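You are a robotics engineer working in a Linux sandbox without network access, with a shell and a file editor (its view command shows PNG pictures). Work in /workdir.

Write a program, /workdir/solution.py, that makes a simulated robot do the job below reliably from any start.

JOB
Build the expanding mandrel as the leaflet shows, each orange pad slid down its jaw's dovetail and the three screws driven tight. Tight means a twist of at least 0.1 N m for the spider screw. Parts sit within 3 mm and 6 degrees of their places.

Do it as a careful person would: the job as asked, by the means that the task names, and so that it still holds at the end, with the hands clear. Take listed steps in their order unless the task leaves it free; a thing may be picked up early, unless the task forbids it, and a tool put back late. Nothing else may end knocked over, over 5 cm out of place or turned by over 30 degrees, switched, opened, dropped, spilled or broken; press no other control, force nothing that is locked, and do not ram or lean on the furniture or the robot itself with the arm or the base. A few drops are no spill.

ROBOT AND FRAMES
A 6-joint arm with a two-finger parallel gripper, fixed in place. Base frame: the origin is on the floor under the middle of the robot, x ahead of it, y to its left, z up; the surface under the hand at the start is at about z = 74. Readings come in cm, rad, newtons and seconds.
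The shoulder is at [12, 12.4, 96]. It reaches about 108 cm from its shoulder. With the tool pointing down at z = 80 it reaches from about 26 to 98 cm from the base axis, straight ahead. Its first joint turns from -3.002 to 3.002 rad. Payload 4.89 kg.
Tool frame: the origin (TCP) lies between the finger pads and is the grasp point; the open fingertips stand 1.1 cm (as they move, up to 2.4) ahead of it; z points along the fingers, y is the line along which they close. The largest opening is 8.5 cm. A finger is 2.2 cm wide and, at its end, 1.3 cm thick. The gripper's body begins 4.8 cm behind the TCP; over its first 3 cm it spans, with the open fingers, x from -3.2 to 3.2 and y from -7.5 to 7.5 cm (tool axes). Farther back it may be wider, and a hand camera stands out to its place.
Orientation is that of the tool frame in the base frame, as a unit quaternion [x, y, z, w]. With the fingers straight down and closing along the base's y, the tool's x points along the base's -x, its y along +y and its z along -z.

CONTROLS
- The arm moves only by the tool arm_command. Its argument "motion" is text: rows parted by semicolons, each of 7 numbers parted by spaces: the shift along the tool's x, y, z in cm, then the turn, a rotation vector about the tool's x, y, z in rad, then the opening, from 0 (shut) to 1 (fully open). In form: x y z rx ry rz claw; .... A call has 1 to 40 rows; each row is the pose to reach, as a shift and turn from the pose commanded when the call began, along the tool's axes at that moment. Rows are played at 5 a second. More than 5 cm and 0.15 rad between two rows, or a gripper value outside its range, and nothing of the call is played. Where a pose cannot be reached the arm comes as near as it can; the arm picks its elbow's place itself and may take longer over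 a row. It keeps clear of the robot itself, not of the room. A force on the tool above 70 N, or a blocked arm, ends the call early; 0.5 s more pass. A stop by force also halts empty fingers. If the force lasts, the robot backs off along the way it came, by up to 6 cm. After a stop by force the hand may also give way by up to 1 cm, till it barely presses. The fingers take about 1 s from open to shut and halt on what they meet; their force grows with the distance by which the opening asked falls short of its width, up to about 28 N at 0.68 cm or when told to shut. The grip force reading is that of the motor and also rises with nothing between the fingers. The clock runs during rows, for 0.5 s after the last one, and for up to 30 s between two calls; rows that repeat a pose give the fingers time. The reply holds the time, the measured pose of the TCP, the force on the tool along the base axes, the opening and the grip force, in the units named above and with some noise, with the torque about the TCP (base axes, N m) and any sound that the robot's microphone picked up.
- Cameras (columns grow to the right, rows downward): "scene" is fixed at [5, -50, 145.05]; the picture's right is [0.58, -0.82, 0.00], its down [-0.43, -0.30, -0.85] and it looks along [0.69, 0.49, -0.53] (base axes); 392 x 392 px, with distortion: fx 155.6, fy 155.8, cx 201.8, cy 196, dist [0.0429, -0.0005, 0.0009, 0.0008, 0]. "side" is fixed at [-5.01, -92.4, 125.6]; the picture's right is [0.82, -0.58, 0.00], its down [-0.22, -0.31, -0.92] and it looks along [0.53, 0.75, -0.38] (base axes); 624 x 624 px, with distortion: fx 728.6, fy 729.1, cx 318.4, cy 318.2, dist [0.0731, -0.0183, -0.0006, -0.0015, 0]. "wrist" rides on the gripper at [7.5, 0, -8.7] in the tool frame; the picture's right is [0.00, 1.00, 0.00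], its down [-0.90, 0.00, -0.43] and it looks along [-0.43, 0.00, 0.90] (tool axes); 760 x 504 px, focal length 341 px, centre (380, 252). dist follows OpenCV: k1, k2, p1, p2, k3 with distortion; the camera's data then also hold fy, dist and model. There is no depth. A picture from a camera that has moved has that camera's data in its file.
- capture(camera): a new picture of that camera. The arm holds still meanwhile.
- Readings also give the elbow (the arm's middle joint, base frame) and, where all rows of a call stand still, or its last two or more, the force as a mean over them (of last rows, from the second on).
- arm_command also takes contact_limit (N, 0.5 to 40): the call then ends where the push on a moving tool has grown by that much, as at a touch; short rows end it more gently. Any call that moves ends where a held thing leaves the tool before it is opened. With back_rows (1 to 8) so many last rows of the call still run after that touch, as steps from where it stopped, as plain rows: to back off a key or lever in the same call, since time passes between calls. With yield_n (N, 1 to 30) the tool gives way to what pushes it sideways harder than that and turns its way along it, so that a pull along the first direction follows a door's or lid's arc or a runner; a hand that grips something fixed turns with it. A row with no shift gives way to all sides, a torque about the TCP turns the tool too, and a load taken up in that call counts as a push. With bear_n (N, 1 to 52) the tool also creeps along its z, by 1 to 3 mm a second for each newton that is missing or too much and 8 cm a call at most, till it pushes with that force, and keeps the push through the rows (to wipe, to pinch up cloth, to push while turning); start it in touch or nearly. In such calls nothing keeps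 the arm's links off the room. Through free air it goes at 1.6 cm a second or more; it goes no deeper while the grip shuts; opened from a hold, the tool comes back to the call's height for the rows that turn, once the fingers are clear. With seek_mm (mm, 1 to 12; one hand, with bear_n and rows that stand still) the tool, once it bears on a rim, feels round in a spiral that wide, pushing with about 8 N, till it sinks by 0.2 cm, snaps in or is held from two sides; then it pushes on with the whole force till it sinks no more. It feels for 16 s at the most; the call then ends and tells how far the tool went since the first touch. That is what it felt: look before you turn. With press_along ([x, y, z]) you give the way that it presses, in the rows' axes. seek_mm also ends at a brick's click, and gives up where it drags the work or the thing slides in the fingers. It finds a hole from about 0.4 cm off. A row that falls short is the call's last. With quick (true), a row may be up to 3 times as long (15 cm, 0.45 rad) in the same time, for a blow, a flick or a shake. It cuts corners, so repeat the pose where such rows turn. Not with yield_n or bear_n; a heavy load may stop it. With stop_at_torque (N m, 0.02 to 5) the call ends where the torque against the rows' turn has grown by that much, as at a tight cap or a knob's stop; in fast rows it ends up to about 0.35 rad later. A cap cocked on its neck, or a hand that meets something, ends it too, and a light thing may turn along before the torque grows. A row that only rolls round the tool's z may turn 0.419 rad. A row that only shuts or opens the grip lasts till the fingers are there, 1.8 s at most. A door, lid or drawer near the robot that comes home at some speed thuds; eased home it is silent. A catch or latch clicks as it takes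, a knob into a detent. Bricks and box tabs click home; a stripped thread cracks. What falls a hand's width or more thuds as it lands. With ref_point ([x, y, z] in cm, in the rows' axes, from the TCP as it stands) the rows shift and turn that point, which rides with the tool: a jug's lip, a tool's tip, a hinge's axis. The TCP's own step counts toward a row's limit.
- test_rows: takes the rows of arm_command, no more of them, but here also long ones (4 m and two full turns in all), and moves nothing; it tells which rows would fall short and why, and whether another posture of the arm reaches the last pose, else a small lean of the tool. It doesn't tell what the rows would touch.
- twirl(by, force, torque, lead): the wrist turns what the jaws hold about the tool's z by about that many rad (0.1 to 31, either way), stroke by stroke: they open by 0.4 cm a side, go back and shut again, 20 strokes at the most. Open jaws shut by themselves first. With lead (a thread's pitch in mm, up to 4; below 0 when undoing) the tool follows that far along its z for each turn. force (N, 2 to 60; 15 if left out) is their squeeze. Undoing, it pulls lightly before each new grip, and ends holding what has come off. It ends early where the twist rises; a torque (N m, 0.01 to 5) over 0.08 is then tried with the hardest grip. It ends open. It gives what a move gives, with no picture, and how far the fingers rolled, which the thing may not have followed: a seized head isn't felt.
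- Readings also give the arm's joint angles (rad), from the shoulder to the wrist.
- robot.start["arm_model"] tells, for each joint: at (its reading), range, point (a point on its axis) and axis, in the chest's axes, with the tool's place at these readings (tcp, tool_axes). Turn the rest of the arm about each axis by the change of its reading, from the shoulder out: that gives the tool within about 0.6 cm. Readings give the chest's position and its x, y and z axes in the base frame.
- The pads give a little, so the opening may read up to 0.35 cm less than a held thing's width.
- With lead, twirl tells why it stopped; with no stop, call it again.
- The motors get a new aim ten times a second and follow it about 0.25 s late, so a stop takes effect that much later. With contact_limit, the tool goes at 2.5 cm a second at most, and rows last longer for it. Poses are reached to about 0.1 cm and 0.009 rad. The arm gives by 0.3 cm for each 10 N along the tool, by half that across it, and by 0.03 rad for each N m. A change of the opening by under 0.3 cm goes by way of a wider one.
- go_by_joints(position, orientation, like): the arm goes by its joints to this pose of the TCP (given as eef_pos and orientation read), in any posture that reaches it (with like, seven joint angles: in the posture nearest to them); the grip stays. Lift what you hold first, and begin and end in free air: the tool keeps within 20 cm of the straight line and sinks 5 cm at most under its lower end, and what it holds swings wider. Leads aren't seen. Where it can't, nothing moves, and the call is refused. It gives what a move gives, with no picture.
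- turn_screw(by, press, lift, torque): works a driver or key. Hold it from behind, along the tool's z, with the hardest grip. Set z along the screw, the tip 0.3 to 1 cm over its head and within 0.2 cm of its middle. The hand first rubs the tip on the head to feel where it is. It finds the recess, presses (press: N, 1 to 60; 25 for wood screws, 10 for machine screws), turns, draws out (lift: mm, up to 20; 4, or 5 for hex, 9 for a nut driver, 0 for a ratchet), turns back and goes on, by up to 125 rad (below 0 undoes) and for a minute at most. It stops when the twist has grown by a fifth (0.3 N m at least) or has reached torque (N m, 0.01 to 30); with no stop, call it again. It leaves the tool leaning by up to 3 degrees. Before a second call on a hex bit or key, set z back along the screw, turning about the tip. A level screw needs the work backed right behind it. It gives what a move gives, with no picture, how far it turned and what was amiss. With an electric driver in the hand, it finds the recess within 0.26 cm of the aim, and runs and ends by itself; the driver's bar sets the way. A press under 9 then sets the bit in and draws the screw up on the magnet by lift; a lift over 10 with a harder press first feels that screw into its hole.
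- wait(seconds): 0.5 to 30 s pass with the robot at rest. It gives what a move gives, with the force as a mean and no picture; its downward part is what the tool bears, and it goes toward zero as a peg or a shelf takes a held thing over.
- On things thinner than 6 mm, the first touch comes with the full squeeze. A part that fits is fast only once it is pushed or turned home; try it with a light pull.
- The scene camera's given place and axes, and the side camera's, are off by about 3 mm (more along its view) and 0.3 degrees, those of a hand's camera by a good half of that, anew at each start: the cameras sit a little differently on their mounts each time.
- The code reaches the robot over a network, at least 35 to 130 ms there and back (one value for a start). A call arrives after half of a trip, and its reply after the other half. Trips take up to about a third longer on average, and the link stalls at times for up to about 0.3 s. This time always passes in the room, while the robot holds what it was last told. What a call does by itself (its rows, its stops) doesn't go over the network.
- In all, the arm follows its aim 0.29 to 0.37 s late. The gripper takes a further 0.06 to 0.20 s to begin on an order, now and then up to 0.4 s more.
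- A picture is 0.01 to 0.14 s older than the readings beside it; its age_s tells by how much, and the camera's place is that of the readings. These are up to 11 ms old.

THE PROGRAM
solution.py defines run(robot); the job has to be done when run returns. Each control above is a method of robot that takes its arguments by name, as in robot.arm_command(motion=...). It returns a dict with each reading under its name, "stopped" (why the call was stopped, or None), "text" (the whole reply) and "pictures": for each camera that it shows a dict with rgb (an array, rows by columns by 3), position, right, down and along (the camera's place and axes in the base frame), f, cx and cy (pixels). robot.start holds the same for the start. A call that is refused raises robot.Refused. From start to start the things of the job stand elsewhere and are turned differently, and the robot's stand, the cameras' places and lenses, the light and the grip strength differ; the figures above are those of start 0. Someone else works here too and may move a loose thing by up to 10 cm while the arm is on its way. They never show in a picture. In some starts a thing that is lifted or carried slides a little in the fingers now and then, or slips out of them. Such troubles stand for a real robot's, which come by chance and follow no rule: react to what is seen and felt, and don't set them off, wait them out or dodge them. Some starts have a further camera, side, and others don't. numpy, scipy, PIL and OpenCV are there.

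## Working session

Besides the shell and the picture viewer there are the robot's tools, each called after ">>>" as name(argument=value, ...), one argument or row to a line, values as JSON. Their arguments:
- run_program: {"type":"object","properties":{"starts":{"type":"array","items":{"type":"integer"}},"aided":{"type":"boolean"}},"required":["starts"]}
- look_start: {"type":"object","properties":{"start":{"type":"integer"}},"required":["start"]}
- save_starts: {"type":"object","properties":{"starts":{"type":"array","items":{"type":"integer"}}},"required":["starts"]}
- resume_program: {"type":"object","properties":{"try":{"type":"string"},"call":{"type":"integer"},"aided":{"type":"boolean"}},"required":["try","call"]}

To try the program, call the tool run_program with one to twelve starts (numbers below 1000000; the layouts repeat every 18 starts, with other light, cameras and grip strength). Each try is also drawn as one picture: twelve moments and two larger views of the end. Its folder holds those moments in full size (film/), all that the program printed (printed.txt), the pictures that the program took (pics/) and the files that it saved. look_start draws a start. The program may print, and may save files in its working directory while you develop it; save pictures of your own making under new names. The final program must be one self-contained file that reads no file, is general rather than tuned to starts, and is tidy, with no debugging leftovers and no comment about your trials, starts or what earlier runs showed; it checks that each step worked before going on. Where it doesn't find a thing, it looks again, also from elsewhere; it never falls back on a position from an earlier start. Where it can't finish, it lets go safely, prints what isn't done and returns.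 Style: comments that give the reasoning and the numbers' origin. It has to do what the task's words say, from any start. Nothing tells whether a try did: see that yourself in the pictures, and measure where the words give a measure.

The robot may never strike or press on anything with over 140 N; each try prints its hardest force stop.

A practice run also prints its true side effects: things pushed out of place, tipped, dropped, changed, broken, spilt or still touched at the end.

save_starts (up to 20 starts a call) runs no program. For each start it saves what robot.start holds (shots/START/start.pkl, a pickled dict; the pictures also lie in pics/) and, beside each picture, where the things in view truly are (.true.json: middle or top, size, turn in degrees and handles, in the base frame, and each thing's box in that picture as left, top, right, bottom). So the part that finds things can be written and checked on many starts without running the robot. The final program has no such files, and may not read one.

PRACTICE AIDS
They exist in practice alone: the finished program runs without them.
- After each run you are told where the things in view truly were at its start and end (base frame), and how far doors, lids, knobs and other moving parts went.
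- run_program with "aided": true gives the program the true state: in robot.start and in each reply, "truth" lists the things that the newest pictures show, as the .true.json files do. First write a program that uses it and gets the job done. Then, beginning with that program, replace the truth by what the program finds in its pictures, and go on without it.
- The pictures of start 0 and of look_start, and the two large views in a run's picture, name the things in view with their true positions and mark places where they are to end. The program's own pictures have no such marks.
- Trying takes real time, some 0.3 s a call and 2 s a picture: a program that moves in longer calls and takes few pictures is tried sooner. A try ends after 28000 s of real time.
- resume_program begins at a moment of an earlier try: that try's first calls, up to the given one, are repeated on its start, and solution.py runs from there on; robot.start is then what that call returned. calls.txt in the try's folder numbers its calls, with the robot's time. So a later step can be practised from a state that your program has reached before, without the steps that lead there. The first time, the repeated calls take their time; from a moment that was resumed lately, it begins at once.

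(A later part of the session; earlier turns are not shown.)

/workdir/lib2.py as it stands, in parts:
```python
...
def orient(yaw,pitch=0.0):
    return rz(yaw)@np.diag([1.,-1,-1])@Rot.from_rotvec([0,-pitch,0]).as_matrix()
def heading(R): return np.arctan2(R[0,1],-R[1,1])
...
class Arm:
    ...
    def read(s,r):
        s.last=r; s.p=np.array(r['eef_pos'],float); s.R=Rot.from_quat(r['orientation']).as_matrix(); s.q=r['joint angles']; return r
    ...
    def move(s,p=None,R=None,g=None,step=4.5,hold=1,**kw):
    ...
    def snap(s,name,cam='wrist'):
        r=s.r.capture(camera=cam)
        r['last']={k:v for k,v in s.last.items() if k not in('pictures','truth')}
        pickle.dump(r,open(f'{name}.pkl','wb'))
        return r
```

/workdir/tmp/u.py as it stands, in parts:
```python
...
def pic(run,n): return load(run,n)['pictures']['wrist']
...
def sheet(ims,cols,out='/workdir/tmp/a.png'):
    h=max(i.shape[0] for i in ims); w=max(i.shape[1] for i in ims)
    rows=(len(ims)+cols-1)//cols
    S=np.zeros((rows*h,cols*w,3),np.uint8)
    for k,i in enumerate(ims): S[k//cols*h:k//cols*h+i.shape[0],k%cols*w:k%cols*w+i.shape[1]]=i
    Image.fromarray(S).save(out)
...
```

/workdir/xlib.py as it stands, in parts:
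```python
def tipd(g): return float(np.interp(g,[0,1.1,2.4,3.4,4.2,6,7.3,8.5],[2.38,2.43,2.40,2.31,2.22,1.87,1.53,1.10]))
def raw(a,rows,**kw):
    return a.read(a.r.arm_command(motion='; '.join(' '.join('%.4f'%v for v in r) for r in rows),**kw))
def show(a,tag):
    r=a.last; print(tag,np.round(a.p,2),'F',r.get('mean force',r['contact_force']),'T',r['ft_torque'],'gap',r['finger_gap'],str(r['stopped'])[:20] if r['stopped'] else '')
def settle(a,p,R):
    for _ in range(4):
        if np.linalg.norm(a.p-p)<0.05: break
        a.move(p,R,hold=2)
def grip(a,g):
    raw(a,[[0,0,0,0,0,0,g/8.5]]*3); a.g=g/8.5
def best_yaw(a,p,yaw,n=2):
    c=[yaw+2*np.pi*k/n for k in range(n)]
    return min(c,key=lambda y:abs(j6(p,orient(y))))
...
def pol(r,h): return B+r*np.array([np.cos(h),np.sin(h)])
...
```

>>> run_program(
  starts=[0],
  aided=true,
)

```text
start 0: the program ran to its end; ended at 256 s after 128 calls; force stops 0; side effects: none; picture: runs/009_start0/film.png
truly, at the start (base frame, cm): mandrel jaw middle [62.1, -6.8, 76.1], turned 103.0 degrees; orange rubber pad middle [40.0, 8.4, 75.7], turned 31.0 degrees; mandrel jaw middle [40.7, -27.0, 76.1], turned 172.0 degrees; orange rubber pad middle [55.1, -2.5, 75.7], turned 75.0 degrees; mandrel jaw middle [50.9, -51.8, 76.1], turned -58.0 degrees; orange rubber pad middle [39.7, 26.3, 75.7], turned 118.0 degrees; mandrel jaw middle [38.5, -6.4, 76.1], turned 158.0 degrees; orange rubber pad middle [50.5, 3.5, 75.7], turned -75.0 degrees; mandrel jaw middle [58.8, -41.4, 76.1], turned 122.0 degrees; orange rubber pad middle [46.7, 9.6, 75.7], turned -1.0 degrees; mandrel jaw middle [48.9, -42.9, 76.1], turned 83.0 degrees; orange rubber pad middle [56.7, 10.4, 75.7], turned -132.0 degrees; green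 return spring middle [46.7, -1.3, 74.9], turned 112.0 degrees; white spreader cone middle [68.8, 1.8, 76.0], turned 140.0 degrees; blue retaining spider middle [53.9, 24.3, 74.9], turned 46.0 degrees; spider screw middle [41.1, 1.1, 74.9], turned -79.0 degrees
truly, at the end (base frame, cm): mandrel jaw middle [62.1, -6.8, 76.1], turned 103.0 degrees; orange rubber pad middle [40.0, 8.4, 75.7], turned 31.0 degrees; mandrel jaw middle [48.9, -22.1, 79.0], turned -90.0 degrees; orange rubber pad middle [55.1, -2.5, 75.7], turned 75.0 degrees; mandrel jaw middle [50.9, -51.8, 76.1], turned -58.0 degrees; orange rubber pad middle [39.7, 26.3, 75.7], turned 118.0 degrees; mandrel jaw middle [38.5, -6.4, 76.1], turned 158.0 degrees; orange rubber pad middle [50.5, 3.5, 75.7], turned -75.0 degrees; mandrel jaw middle [58.8, -41.4, 76.1], turned 122.0 degrees; orange rubber pad middle [46.7, 9.6, 75.7], turned -1.0 degrees; mandrel jaw middle [48.9, -42.9, 76.1], turned 83.0 degrees; orange rubber pad middle [56.7, 10.4, 75.7], turned -132.0 degrees; green return spring middle [46.7, -1.3, 74.9], turned 112.0 degrees; white spreader cone middle [68.8, 1.8, 76.0], turned 140.0 degrees; blue retaining spider middle [53.9, 24.3, 74.9], turned 46.0 degrees; spider screw middle [41.1, 1.1, 74.9], turned -79.0 degrees
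shut [ 40.69 -27.02  78.6 ] F [0.11, -0.12, 0.07] T [-0.01, 0.02, 0.0] gap 2.42 
limit 2 step 0.1 false 0
limit 2 step 0.35 false 0
limit 2 step 1.5 false 0
limit 4 step 0.1 false 0
limit 4 step 0.35 false 0
limit 4 step 1.5 false 0
limit 6 step 0.1 false 0
limit 6 step 0.35 false 0
limit 6 step 1.5 false 0
limit 9 step 0.1 false 0
limit 9 step 0.35 false 0
limit 9 step 1.5 false 0
78.06 [ 48.82 -22.01  82.66] F [-0.17, 0.0, -1.08] T [0.04, -0.03, 0.02] gap 2.42 
77.93 [ 48.82 -22.02  82.53] F [-0.18, 0.13, -1.2] T [0.0, 0.02, 0.0] gap 2.42 
77.85 [ 48.83 -22.01  82.45] F [-0.09, -0.14, 0.63] T [-0.04, 0.01, -0.02] gap 2.42 
77.84 [ 48.83 -22.    82.44] F [-1.06, 1.0, 5.16] T [-0.1, -0.04, -0.02] gap 2.42 
77.84 [ 48.84 -22.    82.44] F [-1.19, 1.83, 7.78] T [-0.17, 0.01, -0.01] gap 2.42 
77.77 [ 48.84 -21.99  82.37] F [-2.18, 3.51, 11.72] T [-0.16, 0.03, 0.0] gap 2.42 
77.66 [ 48.89 -22.01  82.26] F [-1.22, 3.99, 11.79] T [-0.12, 0.04, -0.02] gap 2.42 
77.48 [ 48.9  -21.92  82.08] F [-1.62, 4.91, 12.66] T [-0.12, 0.01, -0.03] gap 2.42 
77.39 [ 48.91 -21.9   81.99] F [0.0, 5.41, 14.14] T [-0.05, 0.01, -0.03] gap 2.42 
77.38 [ 48.92 -21.92  81.98] F [-2.2, 6.61, 18.4] T [0.06, 0.04, -0.01] gap 2.42 
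77.38 [ 48.93 -21.95  81.98] F [-2.96, 7.61, 21.88] T [0.11, 0.09, 0.02] gap 2.42 
77.35 [ 48.93 -21.96  81.95] F [-3.15, 7.05, 23.18] T [0.13, 0.15, 0.02] gap 2.42 
77.19 [ 48.93 -21.99  81.79] F [-2.49, 5.77, 23.42] T [0.16, 0.09, 0.02] gap 2.42 
77.01 [ 48.92 -22.07  81.61] F [-1.81, 4.45, 24.08] T [0.08, 0.06, 0.0] gap 2.42 
open [ 48.88 -22.07  81.6 ] F [-1.57, -0.33, -0.23] T [-0.03, 0.04, -0.01] gap 2.88 
  T jaw [48.9, -22.1, 79.0] 6.65 -89.1 -90.0 9
```

```bash
cd /workdir && head -n 14 runs/009_start0/printed.txt
```

```text
shut [ 40.69 -27.02  78.6 ] F [0.11, -0.12, 0.07] T [-0.01, 0.02, 0.0] gap 2.42 
limit 2 step 0.1 false 0
limit 2 step 0.35 false 0
limit 2 step 1.5 false 0
limit 4 step 0.1 false 0
limit 4 step 0.35 false 0
limit 4 step 1.5 false 0
limit 6 step 0.1 false 0
limit 6 step 0.35 false 0
limit 6 step 1.5 false 0
limit 9 step 0.1 false 0
limit 9 step 0.35 false 0
limit 9 step 1.5 false 0
78.06 [ 48.82 -22.01  82.66] F [-0.17, 0.0, -1.08] T [0.04, -0.03, 0.02] gap 2.42 
```

```bash
cd /workdir/tmp && python -c "
from u import *
sheet([pic('009','in')['rgb'],pic('009','out')['rgb'],pic('006','jaw_in0')['rgb'],pic('006','jaw_out3')['rgb']],2)
"
```

```text
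(no output)
```

View /workdir/tmp/a.png

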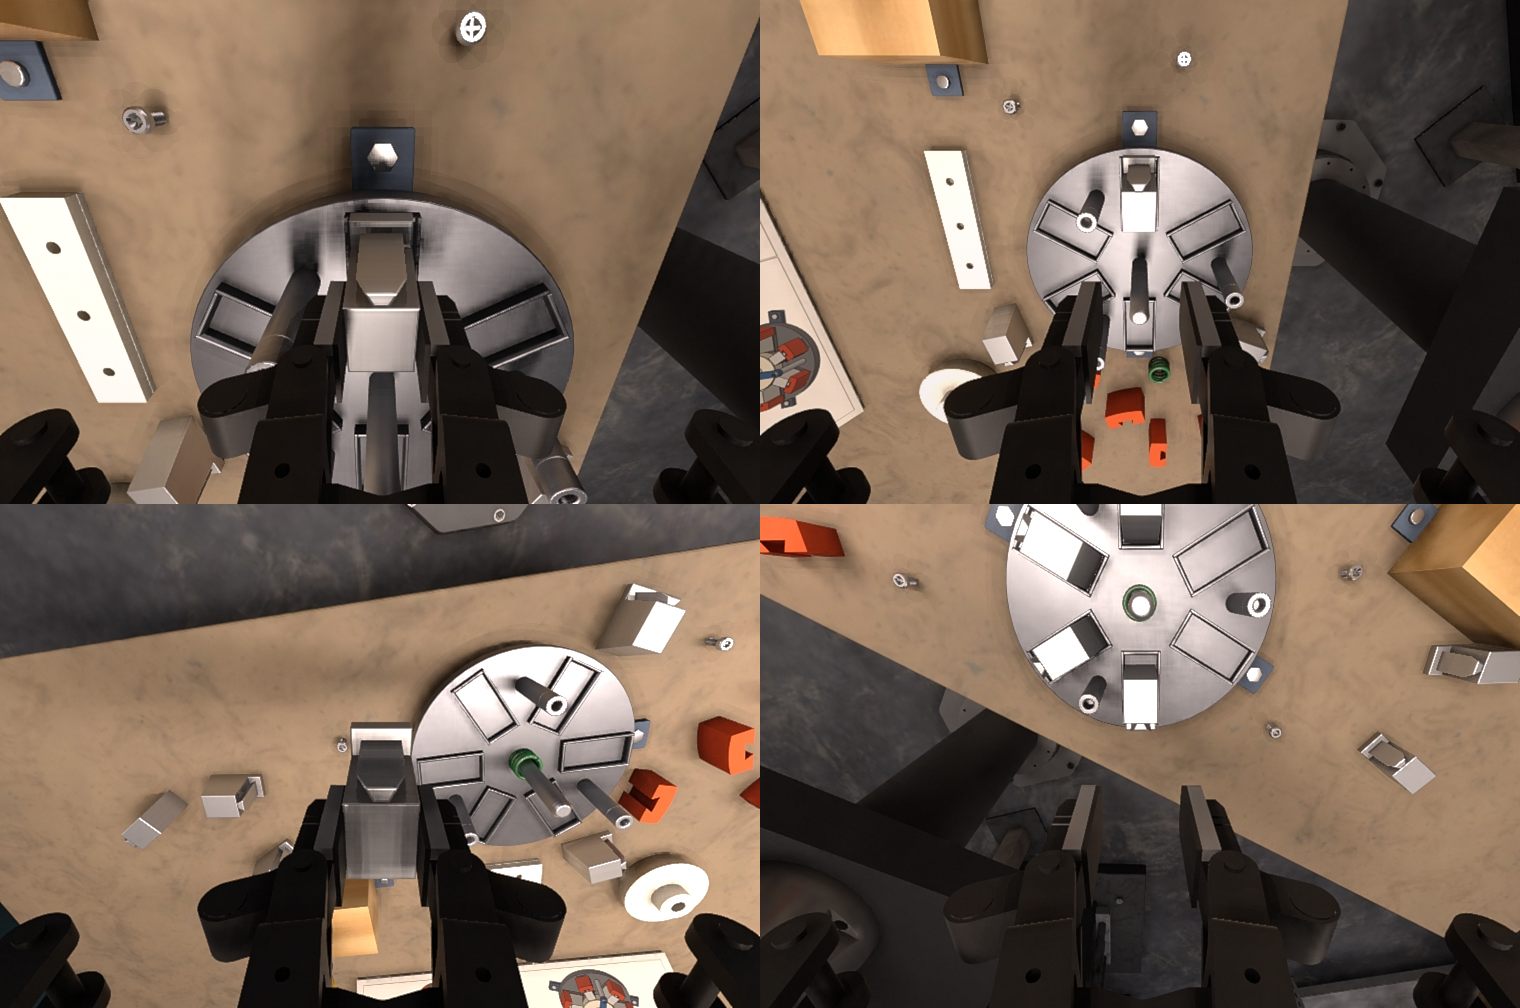

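```bash
cd /workdir && cat > body.py <<'EOF'
def run(robot):
    a=Arm(robot)
    a.move([*a.p[:2],104]); a.move([*B,100])
    for deg,r,g,dy in [(30,6.55,2.4,0),(90,6.55,2.4,0),(150,6.55,2.4,0),(210,6.55,2.4,0),(270,6.55,2.4,0),(330,6.55,2.4,0),(270,6.55,0,0),(270,6.55,0,90),(270,8,0,0),(270,5,0,0),(270,9,4.2,0),(330,9,4.2,0),(0,0,2.4,30)]:
        h=np.radians(deg); p=pol(r,h); R=orient(best_yaw(a,p,h+np.radians(dy)))
        a.move([*a.p[:2],92]); a.move([*p,92],R,g/8.5); a.move([*p,86],R); settle(a,np.array([*p,86]),R)
        q=a.move([*p,80.2],R,contact_limit=3,step=.3)
        if q['stopped']: raw(a,[[0,0,.35,0,0,0,g/8.5]]*4)
        show(a,f'{deg} {r} {g} {dy} yaw {np.degrees(heading(R)):.0f}')
    a.move([*a.p[:2],92])
EOF
cat lib2.py xlib.py body.py > solution.py
```

```text
(no output)
```

>>> run_program(
  starts=[0],
  aided=true,
)

```text
start 0: the program ran to its end; ended at 184 s after 92 calls; force stops 0; side effects: none; picture: runs/010_start0/film.png
truly, at the start (base frame, cm): mandrel jaw middle [62.1, -6.8, 76.1], turned 103.0 degrees; orange rubber pad middle [40.0, 8.4, 75.7], turned 31.0 degrees; mandrel jaw middle [40.7, -27.0, 76.1], turned 172.0 degrees; orange rubber pad middle [55.1, -2.5, 75.7], turned 75.0 degrees; mandrel jaw middle [50.9, -51.8, 76.1], turned -58.0 degrees; orange rubber pad middle [39.7, 26.3, 75.7], turned 118.0 degrees; mandrel jaw middle [38.5, -6.4, 76.1], turned 158.0 degrees; orange rubber pad middle [50.5, 3.5, 75.7], turned -75.0 degrees; mandrel jaw middle [58.8, -41.4, 76.1], turned 122.0 degrees; orange rubber pad middle [46.7, 9.6, 75.7], turned -1.0 degrees; mandrel jaw middle [48.9, -42.9, 76.1], turned 83.0 degrees; orange rubber pad middle [56.7, 10.4, 75.7], turned -132.0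 degrees; green return spring middle [46.7, -1.3, 74.9], turned 112.0 degrees; white spreader cone middle [68.8, 1.8, 76.0], turned 140.0 degrees; blue retaining spider middle [53.9, 24.3, 74.9], turned 46.0 degrees; spider screw middle [41.1, 1.1, 74.9], turned -79.0 degrees
truly, at the end (base frame, cm): mandrel jaw middle [62.1, -6.8, 76.1], turned 103.0 degrees; orange rubber pad middle [40.0, 8.4, 75.7], turned 31.0 degrees; mandrel jaw middle [40.7, -27.0, 76.1], turned 172.0 degrees; orange rubber pad middle [55.1, -2.5, 75.7], turned 75.0 degrees; mandrel jaw middle [50.9, -51.8, 76.1], turned -58.0 degrees; orange rubber pad middle [39.7, 26.3, 75.7], turned 118.0 degrees; mandrel jaw middle [38.5, -6.4, 76.1], turned 158.0 degrees; orange rubber pad middle [50.5, 3.5, 75.7], turned -75.0 degrees; mandrel jaw middle [58.8, -41.4, 76.1], turned 122.0 degrees; orange rubber pad middle [46.7, 9.6, 75.7], turned -1.0 degrees; mandrel jaw middle [48.9, -42.9, 76.1], turned 83.0 degrees; orange rubber pad middle [56.7, 10.4, 75.7], turned -132.0 degrees; green return spring middle [46.7, -1.3, 74.9], turned 112.0 degrees; white spreader cone middle [68.8, 1.8, 76.0], turned 140.0 degrees; blue retaining spider middle [53.9, 24.3, 74.9], turned 46.0 degrees; spider screw middle [41.1, 1.1, 74.9], turned -79.0 degrees
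30 6.55 2.4 0 yaw -150 [ 54.47 -12.08  81.59] F [-0.07, 0.03, 5.92] T [0.2, 0.12, 0.01] gap 2.41 
90 6.55 2.4 0 yaw 90 [48.88 -8.96 81.61] F [0.83, 0.09, 5.29] T [-0.01, -0.2, 0.0] gap 2.43 
150 6.55 2.4 0 yaw 150 [ 43.12 -12.23  81.27] F [-3.62, -0.6, 4.27] T [-0.12, 0.06, -0.11] gap 2.49 
210 6.55 2.4 0 yaw -150 [ 43.1  -18.78  81.5 ] F [-1.45, -0.11, 6.32] T [0.2, 0.06, 0.07] gap 2.49 
270 6.55 2.4 0 yaw 90 [ 48.84 -21.98  81.47] F [1.31, 0.19, 5.12] T [0.01, -0.21, -0.01] gap 2.48 
330 6.55 2.4 0 yaw 150 [ 54.44 -18.81  81.34] F [0.48, -2.35, 3.95] T [-0.07, 0.06, 0.07] gap 2.45 
270 6.55 0 0 yaw 90 [ 48.74 -21.99  82.19] F [-2.17, 0.92, 7.4] T [-0.03, -0.26, 0.03] gap 0.01 
270 6.55 0 90 yaw 180 [ 48.79 -22.01  80.16] F [-0.9, -0.1, 0.2] T [0.01, -0.02, 0.03] gap 0.01 
270 8 0 0 yaw 90 [ 48.8  -23.35  80.17] F [-0.1, 1.2, 0.3] T [-0.02, 0.0, 0.01] gap 0.01 
270 5 0 0 yaw 90 [ 48.73 -20.43  81.84] F [-1.91, 2.93, 3.64] T [-0.05, -0.11, 0.09] gap 0.01 
270 9 4.2 0 yaw 90 [ 48.76 -24.51  80.19] F [-0.4, -0.2, -0.1] T [0.04, -0.01, 0.01] gap 4.18 
330 9 4.2 0 yaw 150 [ 56.6  -19.9   80.14] F [-0.4, -0.1, -0.6] T [-0.05, 0.0, -0.01] gap 4.18 
0 0 2.4 30 yaw -150 [ 48.71 -15.51  80.12] F [0.6, -0.7, 0.3] T [-0.01, 0.01, 0.0] gap 2.43
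```

```bash
cd /workdir && cat > body.py <<'EOF'
def probe(a,x,y,g):
    R=orient(np.pi/2); p=B-R[:2,1]*y-R[:2,0]*x
    a.move([*a.p[:2],88]); a.move([*p,88],R,g/8.5,hold=3)
    q=a.move([*p,79.8],R,contact_limit=2,step=.4)
    return '%.1f,%.1f:%s'%(x,y,'%.2f'%(a.p[2]-84.7) if q['stopped'] else '--')
def run(robot):
    a=Arm(robot)
    a.move([*a.p[:2],104]); a.move([*B,100],orient(np.pi/2)); 
    for g in (0,1.1,2.4,3.4,4.2,5.5,7,8.5):
        print(g,' '.join(probe(a,0,-y,g) for y in np.arange(g/2+1.6,9.2,.6)))
    print('x',' '.join(probe(a,x,-3.8,2.4) for x in (.8,1.1,1.4,1.7,2,2.3,2.6,3)))
    print('x',' '.join(probe(a,x,-2,2.4) for x in (1.7,2,2.3,2.6,3,3.5,4)))
    a.move([*a.p[:2],92])
EOF
cat lib2.py xlib.py body.py > solution.py
```

```text
(no output)
```

>>> run_program(
  starts=[0],
  aided=true,
)

```text
start 0: the program ran to its end; ended at 652 s after 282 calls; force stops 0; side effects: none; picture: runs/011_start0/film.png
truly, at the start (base frame, cm): mandrel jaw middle [62.1, -6.8, 76.1], turned 103.0 degrees; orange rubber pad middle [40.0, 8.4, 75.7], turned 31.0 degrees; mandrel jaw middle [40.7, -27.0, 76.1], turned 172.0 degrees; orange rubber pad middle [55.1, -2.5, 75.7], turned 75.0 degrees; mandrel jaw middle [50.9, -51.8, 76.1], turned -58.0 degrees; orange rubber pad middle [39.7, 26.3, 75.7], turned 118.0 degrees; mandrel jaw middle [38.5, -6.4, 76.1], turned 158.0 degrees; orange rubber pad middle [50.5, 3.5, 75.7], turned -75.0 degrees; mandrel jaw middle [58.8, -41.4, 76.1], turned 122.0 degrees; orange rubber pad middle [46.7, 9.6, 75.7], turned -1.0 degrees; mandrel jaw middle [48.9, -42.9, 76.1], turned 83.0 degrees; orange rubber pad middle [56.7, 10.4, 75.7], turned -132.0 degrees; green return spring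 middle [46.7, -1.3, 74.9], turned 112.0 degrees; white spreader cone middle [68.8, 1.8, 76.0], turned 140.0 degrees; blue retaining spider middle [53.9, 24.3, 74.9], turned 46.0 degrees; spider screw middle [41.1, 1.1, 74.9], turned -79.0 degrees
truly, at the end (base frame, cm): mandrel jaw middle [62.1, -6.8, 76.1], turned 103.0 degrees; orange rubber pad middle [40.0, 8.4, 75.7], turned 31.0 degrees; mandrel jaw middle [40.7, -27.0, 76.1], turned 172.0 degrees; orange rubber pad middle [55.1, -2.5, 75.7], turned 75.0 degrees; mandrel jaw middle [50.9, -51.8, 76.1], turned -58.0 degrees; orange rubber pad middle [39.7, 26.3, 75.7], turned 118.0 degrees; mandrel jaw middle [38.5, -6.4, 76.1], turned 158.0 degrees; orange rubber pad middle [50.5, 3.5, 75.7], turned -75.0 degrees; mandrel jaw middle [58.8, -41.4, 76.1], turned 122.0 degrees; orange rubber pad middle [46.7, 9.6, 75.7], turned -1.0 degrees; mandrel jaw middle [48.9, -42.9, 76.1], turned 83.0 degrees; orange rubber pad middle [56.7, 10.4, 75.7], turned -132.0 degrees; green return spring middle [46.7, -1.3, 74.9], turned 112.0 degrees; white spreader cone middle [68.8, 1.8, 76.0], turned 140.0 degrees; blue retaining spider middle [53.9, 24.3, 74.9], turned 46.0 degrees; spider screw middle [41.1, 1.1, 74.9], turned -79.0 degrees
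0 0.0,-1.6:2.13 0.0,-2.2:-0.30 0.0,-2.8:-0.25 0.0,-3.4:-0.24 0.0,-4.0:-0.78 0.0,-4.6:-- 0.0,-5.2:-- 0.0,-5.8:-- 0.0,-6.4:-- 0.0,-7.0:-- 0.0,-7.6:-- 0.0,-8.2:-- 0.0,-8.8:--
1.1 0.0,-2.2:2.34 0.0,-2.8:0.42 0.0,-3.4:-0.44 0.0,-4.0:-0.44 0.0,-4.6:-0.54 0.0,-5.2:-- 0.0,-5.8:-- 0.0,-6.4:-- 0.0,-7.0:-- 0.0,-7.6:-- 0.0,-8.2:-- 0.0,-8.8:--
2.4 0.0,-2.8:2.31 0.0,-3.4:0.29 0.0,-4.0:-0.75 0.0,-4.6:-0.75 0.0,-5.2:-0.84 0.0,-5.8:-3.31 0.0,-6.4:-- 0.0,-7.0:-- 0.0,-7.6:-- 0.0,-8.2:-- 0.0,-8.8:--
3.4 0.0,-3.3:2.18 0.0,-3.9:0.29 0.0,-4.5:-1.01 0.0,-5.1:-1.08 0.0,-5.7:-1.14 0.0,-6.3:-1.93 0.0,-6.9:-- 0.0,-7.5:-- 0.0,-8.1:-- 0.0,-8.7:--
4.2 0.0,-3.7:2.12 0.0,-4.3:0.34 0.0,-4.9:-1.31 0.0,-5.5:-1.37 0.0,-6.1:-1.39 0.0,-6.7:-2.14 0.0,-7.3:-- 0.0,-7.9:-- 0.0,-8.5:-- 0.0,-9.1:--
5.5 0.0,-4.3:1.84 0.0,-4.9:0.02 0.0,-5.5:-1.85 0.0,-6.1:-1.85 0.0,-6.7:-1.88 0.0,-7.3:-2.43 0.0,-7.9:-- 0.0,-8.5:-- 0.0,-9.1:--
7 0.0,-5.1:1.51 0.0,-5.7:-0.25 0.0,-6.3:-2.67 0.0,-6.9:-2.64 0.0,-7.5:-2.66 0.0,-8.1:-3.28 0.0,-8.7:--
8.5 0.0,-5.8:0.95 0.0,-6.4:-0.96 0.0,-7.0:-3.25 0.0,-7.6:-3.48 0.0,-8.2:-3.62 0.0,-8.8:--
x 0.8,-3.8:-1.13 1.1,-3.8:-2.50 1.4,-3.8:-- 1.7,-3.8:-- 2.0,-3.8:-- 2.3,-3.8:-- 2.6,-3.8:-- 3.0,-3.8:--
x 1.7,-2.0:-1.41 2.0,-2.0:-1.45 2.3,-2.0:-1.75 2.6,-2.0:-2.17 3.0,-2.0:-- 3.5,-2.0:-4.26 4.0,-2.0:-3.61
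```

```bash
cd /workdir
cat > body.py <<'EOF'
def rel(a,name,tag):
    r=a.snap(tag); T=[t for t in r['truth'] if name in t['name']]
    if not T: return 'none'
    t=min(T,key=lambda t:np.linalg.norm(np.array(t['centre'])-a.p)); d=a.R.T@(np.array(t['centre'])-a.p)
    return '[%.1f %.1f %.1f t%d g%.2f]'%(*d,t['tilt'],a.last['finger_gap'])
def run(robot):
    a=Arm(robot); T=robot.start['truth']
    get=lambda n:[t for t in T if n in t['name']]
    a.move([*a.p[:2],104])
    J=sorted(get('jaw'),key=lambda t:t['centre'][1]); P=sorted(get('pad'),key=lambda t:t['centre'][1])
    jobs=[('spring',get('spring')[0],74.8,2.45),('jaw',J[3],76.9,2.4),('jaw',J[4],76.9,2.4),('jaw',J[0],76.9,2.4),('pad',P[0],75.6,4.2),('pad',P[4],75.6,4.2),('pad',P[5],75.6,4.2),('cone',get('cone')[0],76.5,3.6),('screw',dict(centre=[41.1,1.1,74.9],yaw=0),75.2,1.1)]
    for k,(n,t,tip,w) in enumerate(jobs):
        c=np.array(t['centre'][:2]); y=np.radians(t['yaw']) if n in('jaw','pad') else np.pi; gy=best_yaw(a,c,y); R=orient(gy)
        a.move([*a.p[:2],92]); a.move([*c,92],R,(w+1.2)/8.5); a.move([*c,84],R)
        T2=[t for t in a.snap('look')['truth'] if n in t['name']]
        t=min(T2,key=lambda t:np.linalg.norm(np.array(t['centre'][:2])-c)) if T2 else None
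        if t is None or np.linalg.norm(np.array(t['centre'][:2])-c)>.3: print(n,'moved',t and t['centre']); continue
        z=tip+tipd(w); a.move([*c,z],R,contact_limit=6); settle(a,np.array([*c,z]),R); grip(a,0); gf=a.last['gripper_force']
        o=[rel(a,n,f'{n}{k}_0')]
        a.move([*c,z+2]); o.append(rel(a,n,f'{n}{k}_1'))
        a.move([*c,91]); a.move([42,-10,91]); o.append(rel(a,n,f'{n}{k}_2'))
        a.move([*c,91]); robot.wait(seconds=20); o.append(rel(a,n,f'{n}{k}_3'))
        print(n,gf,*o)
        a.move([*c,z+1.5]); a.move([*c,z-.2],contact_limit=3,step=.4); grip(a,w+1.2)
    a.move([*a.p[:2],92])
EOF
cat lib2.py xlib.py body.py > solution.py
```

```text
(no output)
```

>>> run_program(
  starts=[0,18,36,54],
  aided=true,
)

```text
start 0: the program ran to its end; ended at 435 s after 187 calls; force stops 0; side effects: none; picture: runs/012_start0/film.png
truly, at the start (base frame, cm): mandrel jaw middle [62.1, -6.8, 76.1], turned 103.0 degrees; orange rubber pad middle [40.0, 8.4, 75.7], turned 31.0 degrees; mandrel jaw middle [40.7, -27.0, 76.1], turned 172.0 degrees; orange rubber pad middle [55.1, -2.5, 75.7], turned 75.0 degrees; mandrel jaw middle [50.9, -51.8, 76.1], turned -58.0 degrees; orange rubber pad middle [39.7, 26.3, 75.7], turned 118.0 degrees; mandrel jaw middle [38.5, -6.4, 76.1], turned 158.0 degrees; orange rubber pad middle [50.5, 3.5, 75.7], turned -75.0 degrees; mandrel jaw middle [58.8, -41.4, 76.1], turned 122.0 degrees; orange rubber pad middle [46.7, 9.6, 75.7], turned -1.0 degrees; mandrel jaw middle [48.9, -42.9, 76.1], turned 83.0 degrees; orange rubber pad middle [56.7, 10.4, 75.7], turned -132.0 degrees; green return spring middle [46.7, -1.3, 74.9], turned 112.0 degrees; white spreader cone middle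 [68.8, 1.8, 76.0], turned 140.0 degrees; blue retaining spider middle [53.9, 24.3, 74.9], turned 46.0 degrees; spider screw middle [41.1, 1.1, 74.9], turned -79.0 degrees
truly, at the end (base frame, cm): mandrel jaw middle [62.1, -6.7, 76.1], turned 103.0 degrees; orange rubber pad middle [40.0, 8.4, 75.7], turned 31.0 degrees; mandrel jaw middle [38.3, -31.2, 75.2], turned 156.0 degrees; orange rubber pad middle [55.1, -2.5, 75.7], turned 75.0 degrees; mandrel jaw middle [50.9, -51.9, 76.1], turned -58.0 degrees; orange rubber pad middle [39.6, 26.2, 75.7], turned 118.0 degrees; mandrel jaw middle [38.5, -6.4, 76.1], turned 158.0 degrees; orange rubber pad middle [50.5, 3.5, 75.7], turned -75.0 degrees; mandrel jaw middle [58.8, -41.4, 76.1], turned 122.0 degrees; orange rubber pad middle [46.7, 9.6, 75.7], turned -1.0 degrees; mandrel jaw middle [48.9, -42.9, 76.1], turned 83.0 degrees; orange rubber pad middle [56.7, 10.4, 75.7], turned -132.0 degrees; green return spring middle [46.6, -1.2, 74.9], turned 108.0 degrees; white spreader cone middle [68.7, 1.8, 76.0], turned 140.0 degrees; blue retaining spider middle [53.9, 24.3, 74.9], turned 46.0 degrees; spider screw middle [41.2, 1.0, 74.9], turned -78.0 degrees
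spring 28.3 [0.0 0.0 2.3 t0 g2.35] [0.0 0.0 2.3 t0 g2.35] [0.1 -0.0 2.3 t0 g2.35] [0.1 -0.1 2.3 t0 g2.35]
jaw 21.0 [1.9 -4.5 4.0 t90 g0.02] [1.8 -4.5 6.0 t90 g0.02] [3.9 3.0 15.0 t0 g0.02] [1.8 -4.4 15.8 t90 g0.02]
jaw 27.7 [0.0 -0.0 3.2 t0 g2.39] [0.0 -0.0 3.2 t0 g2.39] [0.1 0.0 3.3 t0 g2.39] [0.0 -0.0 3.2 t0 g2.39]
jaw 27.8 [0.0 -0.0 3.2 t0 g2.42] [0.0 -0.0 3.1 t0 g2.42] [-0.0 0.0 3.2 t0 g2.42] [-0.1 -0.0 3.2 t0 g2.42]
pad 26.9 [-0.0 -0.0 2.2 t0 g4.16] [-0.0 -0.0 2.1 t0 g4.16] [0.0 -0.0 2.1 t0 g4.16] [0.1 -0.0 2.1 t0 g4.16]
pad 28.2 [-0.1 -0.0 2.1 t0 g4.19] [-0.1 -0.0 2.1 t0 g4.19] [-0.1 0.0 2.0 t0 g4.19] [-0.1 -0.0 2.1 t0 g4.19]
pad 27.7 [0.0 0.0 2.2 t0 g4.20] [0.0 0.0 2.2 t0 g4.20] [0.0 0.1 2.2 t0 g4.20] [0.0 0.0 2.1 t0 g4.20]
cone 27.5 [0.0 -0.0 2.8 t0 g3.54] [-0.0 -0.0 2.8 t0 g3.54] [0.1 -0.0 2.9 t0 g3.54] [0.1 -0.1 2.8 t0 g3.54]
screw 27.9 [-0.0 -0.1 2.7 t2 g1.09] [0.0 0.0 2.6 t2 g1.09] [-0.0 -0.0 2.7 t2 g1.09] [-0.0 0.0 2.7 t1 g1.09]

start 18: the program ran to its end; ended at 403 s after 173 calls; force stops 0; side effects: none; picture: runs/012_start18/film.png
truly, at the start (base frame, cm): mandrel jaw middle [62.1, -6.8, 76.1], turned 103.0 degrees; orange rubber pad middle [40.0, 8.4, 75.7], turned 31.0 degrees; mandrel jaw middle [40.7, -27.0, 76.1], turned 172.0 degrees; orange rubber pad middle [55.1, -2.5, 75.7], turned 75.0 degrees; mandrel jaw middle [50.9, -51.8, 76.1], turned -58.0 degrees; orange rubber pad middle [39.7, 26.4, 75.7], turned 118.0 degrees; mandrel jaw middle [38.5, -6.4, 76.1], turned 158.0 degrees; orange rubber pad middle [50.5, 3.5, 75.7], turned -75.0 degrees; mandrel jaw middle [58.8, -41.4, 76.1], turned 122.0 degrees; orange rubber pad middle [46.7, 9.6, 75.7], turned -1.0 degrees; mandrel jaw middle [49.0, -42.9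, 76.1], turned 83.0 degrees; orange rubber pad middle [56.7, 10.5, 75.7], turned -132.0 degrees; green return spring middle [46.7, -1.3, 74.9], turned 112.0 degrees; white spreader cone middle [68.8, 1.8, 76.0], turned 140.0 degrees; blue retaining spider middle [53.9, 24.3, 74.9], turned 46.0 degrees; spider screw middle [41.1, 1.1, 74.9], turned -79.0 degrees
truly, at the end (base frame, cm): mandrel jaw middle [61.9, -6.9, 76.1], turned 103.0 degrees; orange rubber pad middle [40.0, 8.4, 75.7], turned 31.0 degrees; mandrel jaw middle [42.3, -35.2, 76.1], turned 161.0 degrees; orange rubber pad middle [55.1, -2.6, 75.7], turned 75.0 degrees; mandrel jaw middle [51.0, -51.8, 76.1], turned -58.0 degrees; orange rubber pad middle [39.7, 26.5, 75.7], turned 118.0 degrees; mandrel jaw middle [38.5, -6.4, 76.1], turned 158.0 degrees; orange rubber pad middle [50.5, 3.5, 75.7], turned -75.0 degrees; mandrel jaw middle [58.8, -41.4, 76.1], turned 122.0 degrees; orange rubber pad middle [46.7, 9.6, 75.7], turned -1.0 degrees; mandrel jaw middle [49.0, -42.9, 76.1], turned 83.0 degrees; orange rubber pad middle [56.7, 10.5, 75.7], turned -132.0 degrees; green return spring middle [46.6, -1.4, 74.9], turned 108.0 degrees; white spreader cone middle [68.8, 1.8, 76.0], turned 136.0 degrees; blue retaining spider middle [53.9, 24.3, 74.9], turned 46.0 degrees; spider screw middle [41.2, 1.2, 74.9], turned -78.0 degrees
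spring 20.7 [0.0 0.0 2.3 t0 g2.36] [0.0 -0.0 2.3 t0 g2.36] [0.0 -0.0 2.2 t0 g2.36] [0.1 -0.0 2.3 t0 g2.36]
jaw moved [42.2, -34.6, 76.1]
jaw 20.5 [-0.0 -0.1 3.1 t0 g2.39] [0.0 -0.0 3.1 t0 g2.39] [0.0 0.0 3.1 t0 g2.39] [0.0 -0.0 3.6 t1 g2.39]
jaw 20.7 [0.0 0.0 3.2 t0 g2.38] [-0.0 0.0 3.2 t0 g2.38] [-0.1 -0.0 3.3 t0 g2.38] [-0.0 0.1 3.3 t0 g2.38]
pad 20.9 [0.0 -0.0 2.1 t0 g4.19] [0.0 -0.0 2.1 t0 g4.19] [-0.0 -0.0 2.2 t0 g4.19] [0.0 0.0 2.1 t0 g4.19]
pad 20.7 [0.1 -0.0 2.2 t0 g4.22] [0.1 0.0 2.2 t0 g4.22] [0.1 -0.0 2.2 t0 g4.22] [0.1 0.0 2.2 t0 g4.22]
pad 20.7 [0.1 0.0 2.1 t0 g4.20] [0.0 0.0 2.1 t0 g4.20] [0.1 -0.0 2.2 t0 g4.20] [0.1 -0.1 2.2 t0 g4.20]
cone 21.1 [-0.0 0.0 2.8 t0 g3.51] [-0.0 -0.0 2.7 t0 g3.51] [0.1 0.0 2.8 t0 g3.51] [0.0 0.0 2.9 t0 g3.50]
screw 20.8 [-0.1 -0.0 2.7 t1 g1.08] [-0.1 0.0 2.7 t1 g1.08] [-0.0 -0.0 2.8 t1 g1.08] [-0.1 0.0 2.7 t1 g1.08]

start 36: the program ran to its end; ended at 425 s after 192 calls; force stops 0; side effects: none; picture: runs/012_start36/film.png
truly, at the start (base frame, cm): mandrel jaw middle [62.1, -6.8, 76.1], turned 103.0 degrees; orange rubber pad middle [40.0, 8.4, 75.7], turned 31.0 degrees; mandrel jaw middle [40.7, -27.0, 76.1], turned 172.0 degrees; orange rubber pad middle [55.1, -2.5, 75.7], turned 75.0 degrees; mandrel jaw middle [50.9, -51.8, 76.1], turned -58.0 degrees; orange rubber pad middle [39.7, 26.3, 75.7], turned 118.0 degrees; mandrel jaw middle [38.5, -6.4, 76.1], turned 158.0 degrees; orange rubber pad middle [50.5, 3.5, 75.7], turned -75.0 degrees; mandrel jaw middle [58.8, -41.4, 76.1], turned 122.0 degrees; orange rubber pad middle [46.7, 9.6, 75.7], turned -1.0 degrees; mandrel jaw middle [48.9, -42.9, 76.1], turned 83.0 degrees; orange rubber pad middle [56.7, 10.4, 75.7], turned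 -132.0 degrees; green return spring middle [46.7, -1.3, 74.9], turned 112.0 degrees; white spreader cone middle [68.8, 1.8, 76.0], turned 140.0 degrees; blue retaining spider middle [53.9, 24.3, 74.9], turned 46.0 degrees; spider screw middle [41.1, 1.1, 74.9], turned -79.0 degrees
truly, at the end (base frame, cm): mandrel jaw middle [62.2, -6.9, 76.1], turned 103.0 degrees; orange rubber pad middle [40.0, 8.4, 75.7], turned 31.0 degrees; mandrel jaw middle [40.7, -26.9, 76.1], turned 172.0 degrees; orange rubber pad middle [55.1, -2.7, 75.7], turned 75.0 degrees; mandrel jaw middle [50.8, -51.7, 76.1], turned -58.0 degrees; orange rubber pad middle [39.7, 26.3, 75.7], turned 118.0 degrees; mandrel jaw middle [40.7, -4.3, 76.1], turned 163.0 degrees; orange rubber pad middle [50.5, 3.5, 75.7], turned -75.0 degrees; mandrel jaw middle [58.8, -41.4, 76.1], turned 122.0 degrees; orange rubber pad middle [46.7, 9.6, 75.7], turned -1.0 degrees; mandrel jaw middle [48.9, -42.9, 76.1], turned 83.0 degrees; orange rubber pad middle [56.8, 10.6, 75.7], turned -132.0 degrees; green return spring middle [46.6, -1.3, 74.9], turned 111.0 degrees; white spreader cone middle [68.7, 1.7, 76.0], turned 140.0 degrees; blue retaining spider middle [53.9, 24.3, 74.9], turned 46.0 degrees; spider screw middle [41.2, 1.0, 74.9], turned -79.0 degrees
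spring 29.2 [-0.0 -0.0 2.4 t0 g2.40] [-0.0 0.0 2.4 t0 g2.40] [0.0 0.0 2.4 t0 g2.40] [0.0 0.0 2.4 t0 g2.40]
jaw 29.6 [-0.0 -0.0 3.1 t0 g2.39] [0.1 0.0 3.1 t0 g2.39] [0.1 -0.0 3.1 t0 g2.39] [0.1 -0.1 3.1 t0 g2.39]
jaw 29.6 [0.0 -0.0 3.2 t0 g2.42] [0.0 0.0 3.2 t0 g2.42] [0.1 0.0 3.2 t0 g2.42] [-0.0 -0.0 3.1 t0 g2.42]
jaw 30.2 [-0.1 -0.0 3.2 t0 g2.41] [-0.1 0.0 3.3 t0 g2.41] [-0.1 -0.1 3.2 t0 g2.41] [-0.1 -0.0 3.3 t0 g2.41]
pad 29.6 [-0.1 0.0 2.1 t0 g4.22] [-0.1 0.0 2.2 t0 g4.22] [-0.1 -0.0 2.1 t0 g4.22] [-0.1 0.1 2.1 t0 g4.22]
pad 29.9 [-0.1 -0.1 2.0 t0 g4.22] [-0.1 -0.0 2.1 t0 g4.22] [-0.1 0.0 2.0 t0 g4.22] [-0.0 -0.0 2.0 t0 g4.22]
pad 29.3 [0.1 0.0 2.1 t0 g4.20] [0.0 0.0 2.1 t0 g4.20] [0.0 -0.0 2.1 t0 g4.20] [0.1 0.0 2.1 t0 g4.20]
cone 29.4 [0.0 0.0 2.8 t0 g3.52] [0.1 -0.0 2.7 t0 g3.52] [0.0 0.0 2.7 t0 g3.52] [0.1 -0.0 2.7 t0 g3.52]
screw 29.7 [-0.0 0.0 2.7 t0 g1.09] [-0.1 0.0 2.7 t0 g1.09] [-0.1 -0.0 2.7 t0 g1.09] [-0.1 -0.0 2.7 t0 g1.09]

start 54: the program ran to its end; ended at 443 s after 192 calls; force stops 0; side effects: none; picture: runs/012_start54/film.png
truly, at the start (base frame, cm): mandrel jaw middle [62.1, -6.8, 76.1], turned 103.0 degrees; orange rubber pad middle [40.0, 8.4, 75.7], turned 31.0 degrees; mandrel jaw middle [40.7, -27.0, 76.1], turned 172.0 degrees; orange rubber pad middle [55.1, -2.5, 75.7], turned 75.0 degrees; mandrel jaw middle [50.9, -51.8, 76.1], turned -58.0 degrees; orange rubber pad middle [39.7, 26.4, 75.7], turned 118.0 degrees; mandrel jaw middle [38.5, -6.4, 76.1], turned 158.0 degrees; orange rubber pad middle [50.5, 3.5, 75.7], turned -75.0 degrees; mandrel jaw middle [58.8, -41.4, 76.1], turned 122.0 degrees; orange rubber pad middle [46.7, 9.6, 75.7], turned -1.0 degrees; mandrel jaw middle [49.0, -42.9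, 76.1], turned 83.0 degrees; orange rubber pad middle [56.7, 10.5, 75.7], turned -132.0 degrees; green return spring middle [46.7, -1.3, 74.9], turned 112.0 degrees; white spreader cone middle [68.8, 1.8, 76.0], turned 140.0 degrees; blue retaining spider middle [53.9, 24.3, 74.9], turned 46.0 degrees; spider screw middle [41.1, 1.1, 74.9], turned -79.0 degrees
truly, at the end (base frame, cm): mandrel jaw middle [62.3, -6.9, 76.1], turned 103.0 degrees; orange rubber pad middle [40.0, 8.4, 75.7], turned 31.0 degrees; mandrel jaw middle [40.6, -27.2, 76.1], turned 172.0 degrees; orange rubber pad middle [55.3, -2.6, 75.7], turned 75.0 degrees; mandrel jaw middle [51.0, -51.8, 76.1], turned -58.0 degrees; orange rubber pad middle [39.8, 26.5, 75.7], turned 118.0 degrees; mandrel jaw middle [38.5, -6.4, 76.1], turned 158.0 degrees; orange rubber pad middle [50.5, 3.5, 75.7], turned -75.0 degrees; mandrel jaw middle [58.8, -41.4, 76.1], turned 122.0 degrees; orange rubber pad middle [46.7, 9.6, 75.7], turned -1.0 degrees; mandrel jaw middle [49.0, -42.9, 76.1], turned 83.0 degrees; orange rubber pad middle [56.8, 10.5, 75.7], turned -132.0 degrees; green return spring middle [46.7, -1.3, 74.9], turned 110.0 degrees; white spreader cone middle [68.7, 1.8, 76.0], turned 139.0 degrees; blue retaining spider middle [53.9, 24.3, 74.9], turned 46.0 degrees; spider screw middle [41.1, 1.0, 74.9], turned -78.0 degrees
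spring 26.0 [0.0 -0.0 2.3 t0 g2.41] [0.0 -0.0 2.3 t0 g2.41] [0.0 -0.0 2.3 t0 g2.41] [0.0 -0.1 2.3 t0 g2.41]
jaw 26.0 [-0.0 0.0 3.2 t0 g2.39] [0.0 -0.0 3.3 t0 g2.39] [-0.0 0.0 3.2 t0 g2.39] [-0.0 0.1 3.3 t0 g2.39]
jaw 26.2 [0.0 0.0 3.2 t0 g2.39] [0.0 0.0 3.2 t0 g2.39] [0.1 -0.0 3.2 t0 g2.39] [0.1 -0.0 3.2 t0 g2.39]
jaw 25.6 [0.0 -0.0 3.2 t0 g2.44] [-0.0 -0.0 3.3 t0 g2.44] [-0.1 0.0 3.2 t0 g2.44] [-0.0 0.0 3.3 t0 g2.44]
pad 25.7 [0.0 0.0 2.1 t0 g4.22] [0.0 -0.0 2.1 t0 g4.22] [0.0 0.0 2.1 t0 g4.22] [-0.0 -0.0 2.1 t0 g4.22]
pad 25.8 [-0.0 -0.0 2.1 t0 g4.19] [-0.0 0.0 2.1 t0 g4.19] [0.0 -0.0 2.1 t0 g4.19] [0.0 -0.0 2.1 t0 g4.19]
pad 25.6 [0.1 -0.0 2.1 t0 g4.20] [0.1 0.0 2.1 t0 g4.20] [0.1 0.0 2.1 t0 g4.20] [0.1 0.0 2.2 t0 g4.20]
cone 25.9 [0.0 -0.1 2.8 t0 g3.57] [0.1 -0.0 2.8 t0 g3.57] [0.1 -0.0 2.8 t0 g3.57] [0.1 -0.1 2.8 t0 g3.57]
screw 25.4 [0.1 -0.0 2.6 t0 g1.10] [0.0 -0.0 2.7 t0 g1.10] [0.1 -0.0 2.6 t0 g1.10] [0.0 -0.0 2.6 t0 g1.10]
```

```bash
cd /workdir
cat > body.py <<'EOF'
def run(robot):
    a=Arm(robot); cp=a.p.copy(); cR=np.diag([-1.,1,-1])
    def go(p,R,hold=0,**kw):
        nonlocal cp,cR
        p=np.array(p,float); rv=Rot.from_matrix(cR.T@R).as_rotvec(); d=cR.T@(p-cp)
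        n=int(max(1,np.ceil(np.linalg.norm(d)/4.5),np.ceil(np.linalg.norm(rv)/.14)))
        rows=[[*(d*k/n),*(rv*k/n),.3] for k in list(range(1,n+1))+[n]*hold]
        r=a.read(robot.arm_command(motion='; '.join(' '.join('%.6f'%v for v in r) for r in rows),**kw)); cp,cR=p,R
        return '(%5.2f %5.2f %5.2f)'%tuple(a.p-cp)
    print(go([44,-4,104],cR))
    for p,y in [([50,20,100],2.5),([70,10,100],3.5),([45,-35,100],2),([80,-10,110],3),([35,10,100],4),([48,-15,100],3.14),([44,-4,104],np.pi)]:
        R=orient(y); o=[go(p,R),go(p,R),go(p,R,10)]; e=Rot.from_matrix(a.R@R.T).as_rotvec()
        p=np.array(p,float)
        for dz in (3,1,.3,.3): p=p-[0,0,dz]; o.append(go(p,R))
        print(*o,e)
EOF
cat lib2.py xlib.py body.py > solution.py
```

```text
(no output)
```

>>> run_program(
  starts=[54],
  aided=true,
)

```text
start 54: the program ran to its end; ended at 74 s after 50 calls; force stops 0; side effects: none; picture: runs/013_start54/film.png
truly, at the start (base frame, cm): mandrel jaw middle [62.1, -6.8, 76.1], turned 103.0 degrees; orange rubber pad middle [40.0, 8.4, 75.7], turned 31.0 degrees; mandrel jaw middle [40.7, -27.0, 76.1], turned 172.0 degrees; orange rubber pad middle [55.1, -2.5, 75.7], turned 75.0 degrees; mandrel jaw middle [50.9, -51.8, 76.1], turned -58.0 degrees; orange rubber pad middle [39.7, 26.4, 75.7], turned 118.0 degrees; mandrel jaw middle [38.5, -6.4, 76.1], turned 158.0 degrees; orange rubber pad middle [50.5, 3.5, 75.7], turned -75.0 degrees; mandrel jaw middle [58.8, -41.4, 76.1], turned 122.0 degrees; orange rubber pad middle [46.7, 9.6, 75.7], turned -1.0 degrees; mandrel jaw middle [49.0, -42.9, 76.1], turned 83.0 degrees; orange rubber pad middle [56.7, 10.5, 75.7], turned -132.0 degrees; green return spring middle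 [46.7, -1.3, 74.9], turned 112.0 degrees; white spreader cone middle [68.8, 1.8, 76.0], turned 140.0 degrees; blue retaining spider middle [53.9, 24.3, 74.9], turned 46.0 degrees; spider screw middle [41.1, 1.1, 74.9], turned -79.0 degrees
truly, at the end (base frame, cm): mandrel jaw middle [62.1, -6.8, 76.1], turned 103.0 degrees; orange rubber pad middle [40.0, 8.4, 75.7], turned 31.0 degrees; mandrel jaw middle [40.7, -27.0, 76.1], turned 172.0 degrees; orange rubber pad middle [55.1, -2.5, 75.7], turned 75.0 degrees; mandrel jaw middle [50.9, -51.8, 76.1], turned -58.0 degrees; orange rubber pad middle [39.7, 26.4, 75.7], turned 118.0 degrees; mandrel jaw middle [38.5, -6.4, 76.1], turned 158.0 degrees; orange rubber pad middle [50.5, 3.5, 75.7], turned -75.0 degrees; mandrel jaw middle [58.8, -41.4, 76.1], turned 122.0 degrees; orange rubber pad middle [46.7, 9.6, 75.7], turned -1.0 degrees; mandrel jaw middle [49.0, -42.9, 76.1], turned 83.0 degrees; orange rubber pad middle [56.7, 10.5, 75.7], turned -132.0 degrees; green return spring middle [46.7, -1.3, 74.9], turned 112.0 degrees; white spreader cone middle [68.8, 1.8, 76.0], turned 140.0 degrees; blue retaining spider middle [53.9, 24.3, 74.9], turned 46.0 degrees; spider screw middle [41.1, 1.1, 74.9], turned -79.0 degrees
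( 0.07 -0.22 -0.05)
(-0.10  0.02 -0.07) (-0.09  0.01 -0.05) (-0.09  0.01 -0.06) (-0.01 -0.07 -0.14) (-0.01 -0.03  0.00) (-0.02 -0.08 -0.02) ( 0.07  0.01 -0.02) [ 0.004 -0.001  0.003]
(-0.05 -0.04 -0.14) (-0.03 -0.05 -0.15) (-0.03 -0.05 -0.15) (-0.05 -0.05 -0.06) (-0.05 -0.06 -0.03) (-0.07 -0.06 -0.01) (-0.07 -0.06 -0.02) [ 0.001 -0.004 -0.   ]
( 0.04  0.02 -0.06) ( 0.04  0.02 -0.06) ( 0.04  0.03 -0.06) ( 0.11 -0.05 -0.05) ( 0.03  0.02 -0.10) (-0.01 -0.07 -0.03) (-0.01 -0.05 -0.05) [ 0.001 -0.003  0.001]
(-0.02 -0.16 -0.13) (-0.04 -0.20 -0.11) (-0.04 -0.20 -0.12) ( 0.03 -0.12 -0.15) ( 0.12 -0.20 -0.03) ( 0.05 -0.11 -0.02) ( 0.05 -0.12  0.04) [-0.004  0.     0.002]
(-0.23  0.06 -0.07) (-0.18  0.04 -0.06) (-0.18  0.04 -0.06) (-0.14  0.04 -0.14) (-0.12  0.04 -0.08) (-0.07 -0.02 -0.04) ( 0.00  0.03 -0.05) [-0.    -0.004 -0.   ]
(-0.13 -0.12 -0.04) (-0.14 -0.07 -0.03) (-0.14 -0.07 -0.03) (-0.03 -0.06 -0.16) (-0.03 -0.06  0.01) (-0.04 -0.02 -0.09) (-0.07 -0.03 -0.09) [-0.002  0.    -0.   ]
(-0.02  0.18  0.28) (-0.01  0.17  0.28) (-0.01  0.17  0.28) ( 0.01  0.04  0.05) (-0.01  0.02  0.01) (-0.03  0.00  0.01) (-0.02  0.01 -0.01) [-0.002  0.    -0.002]
```

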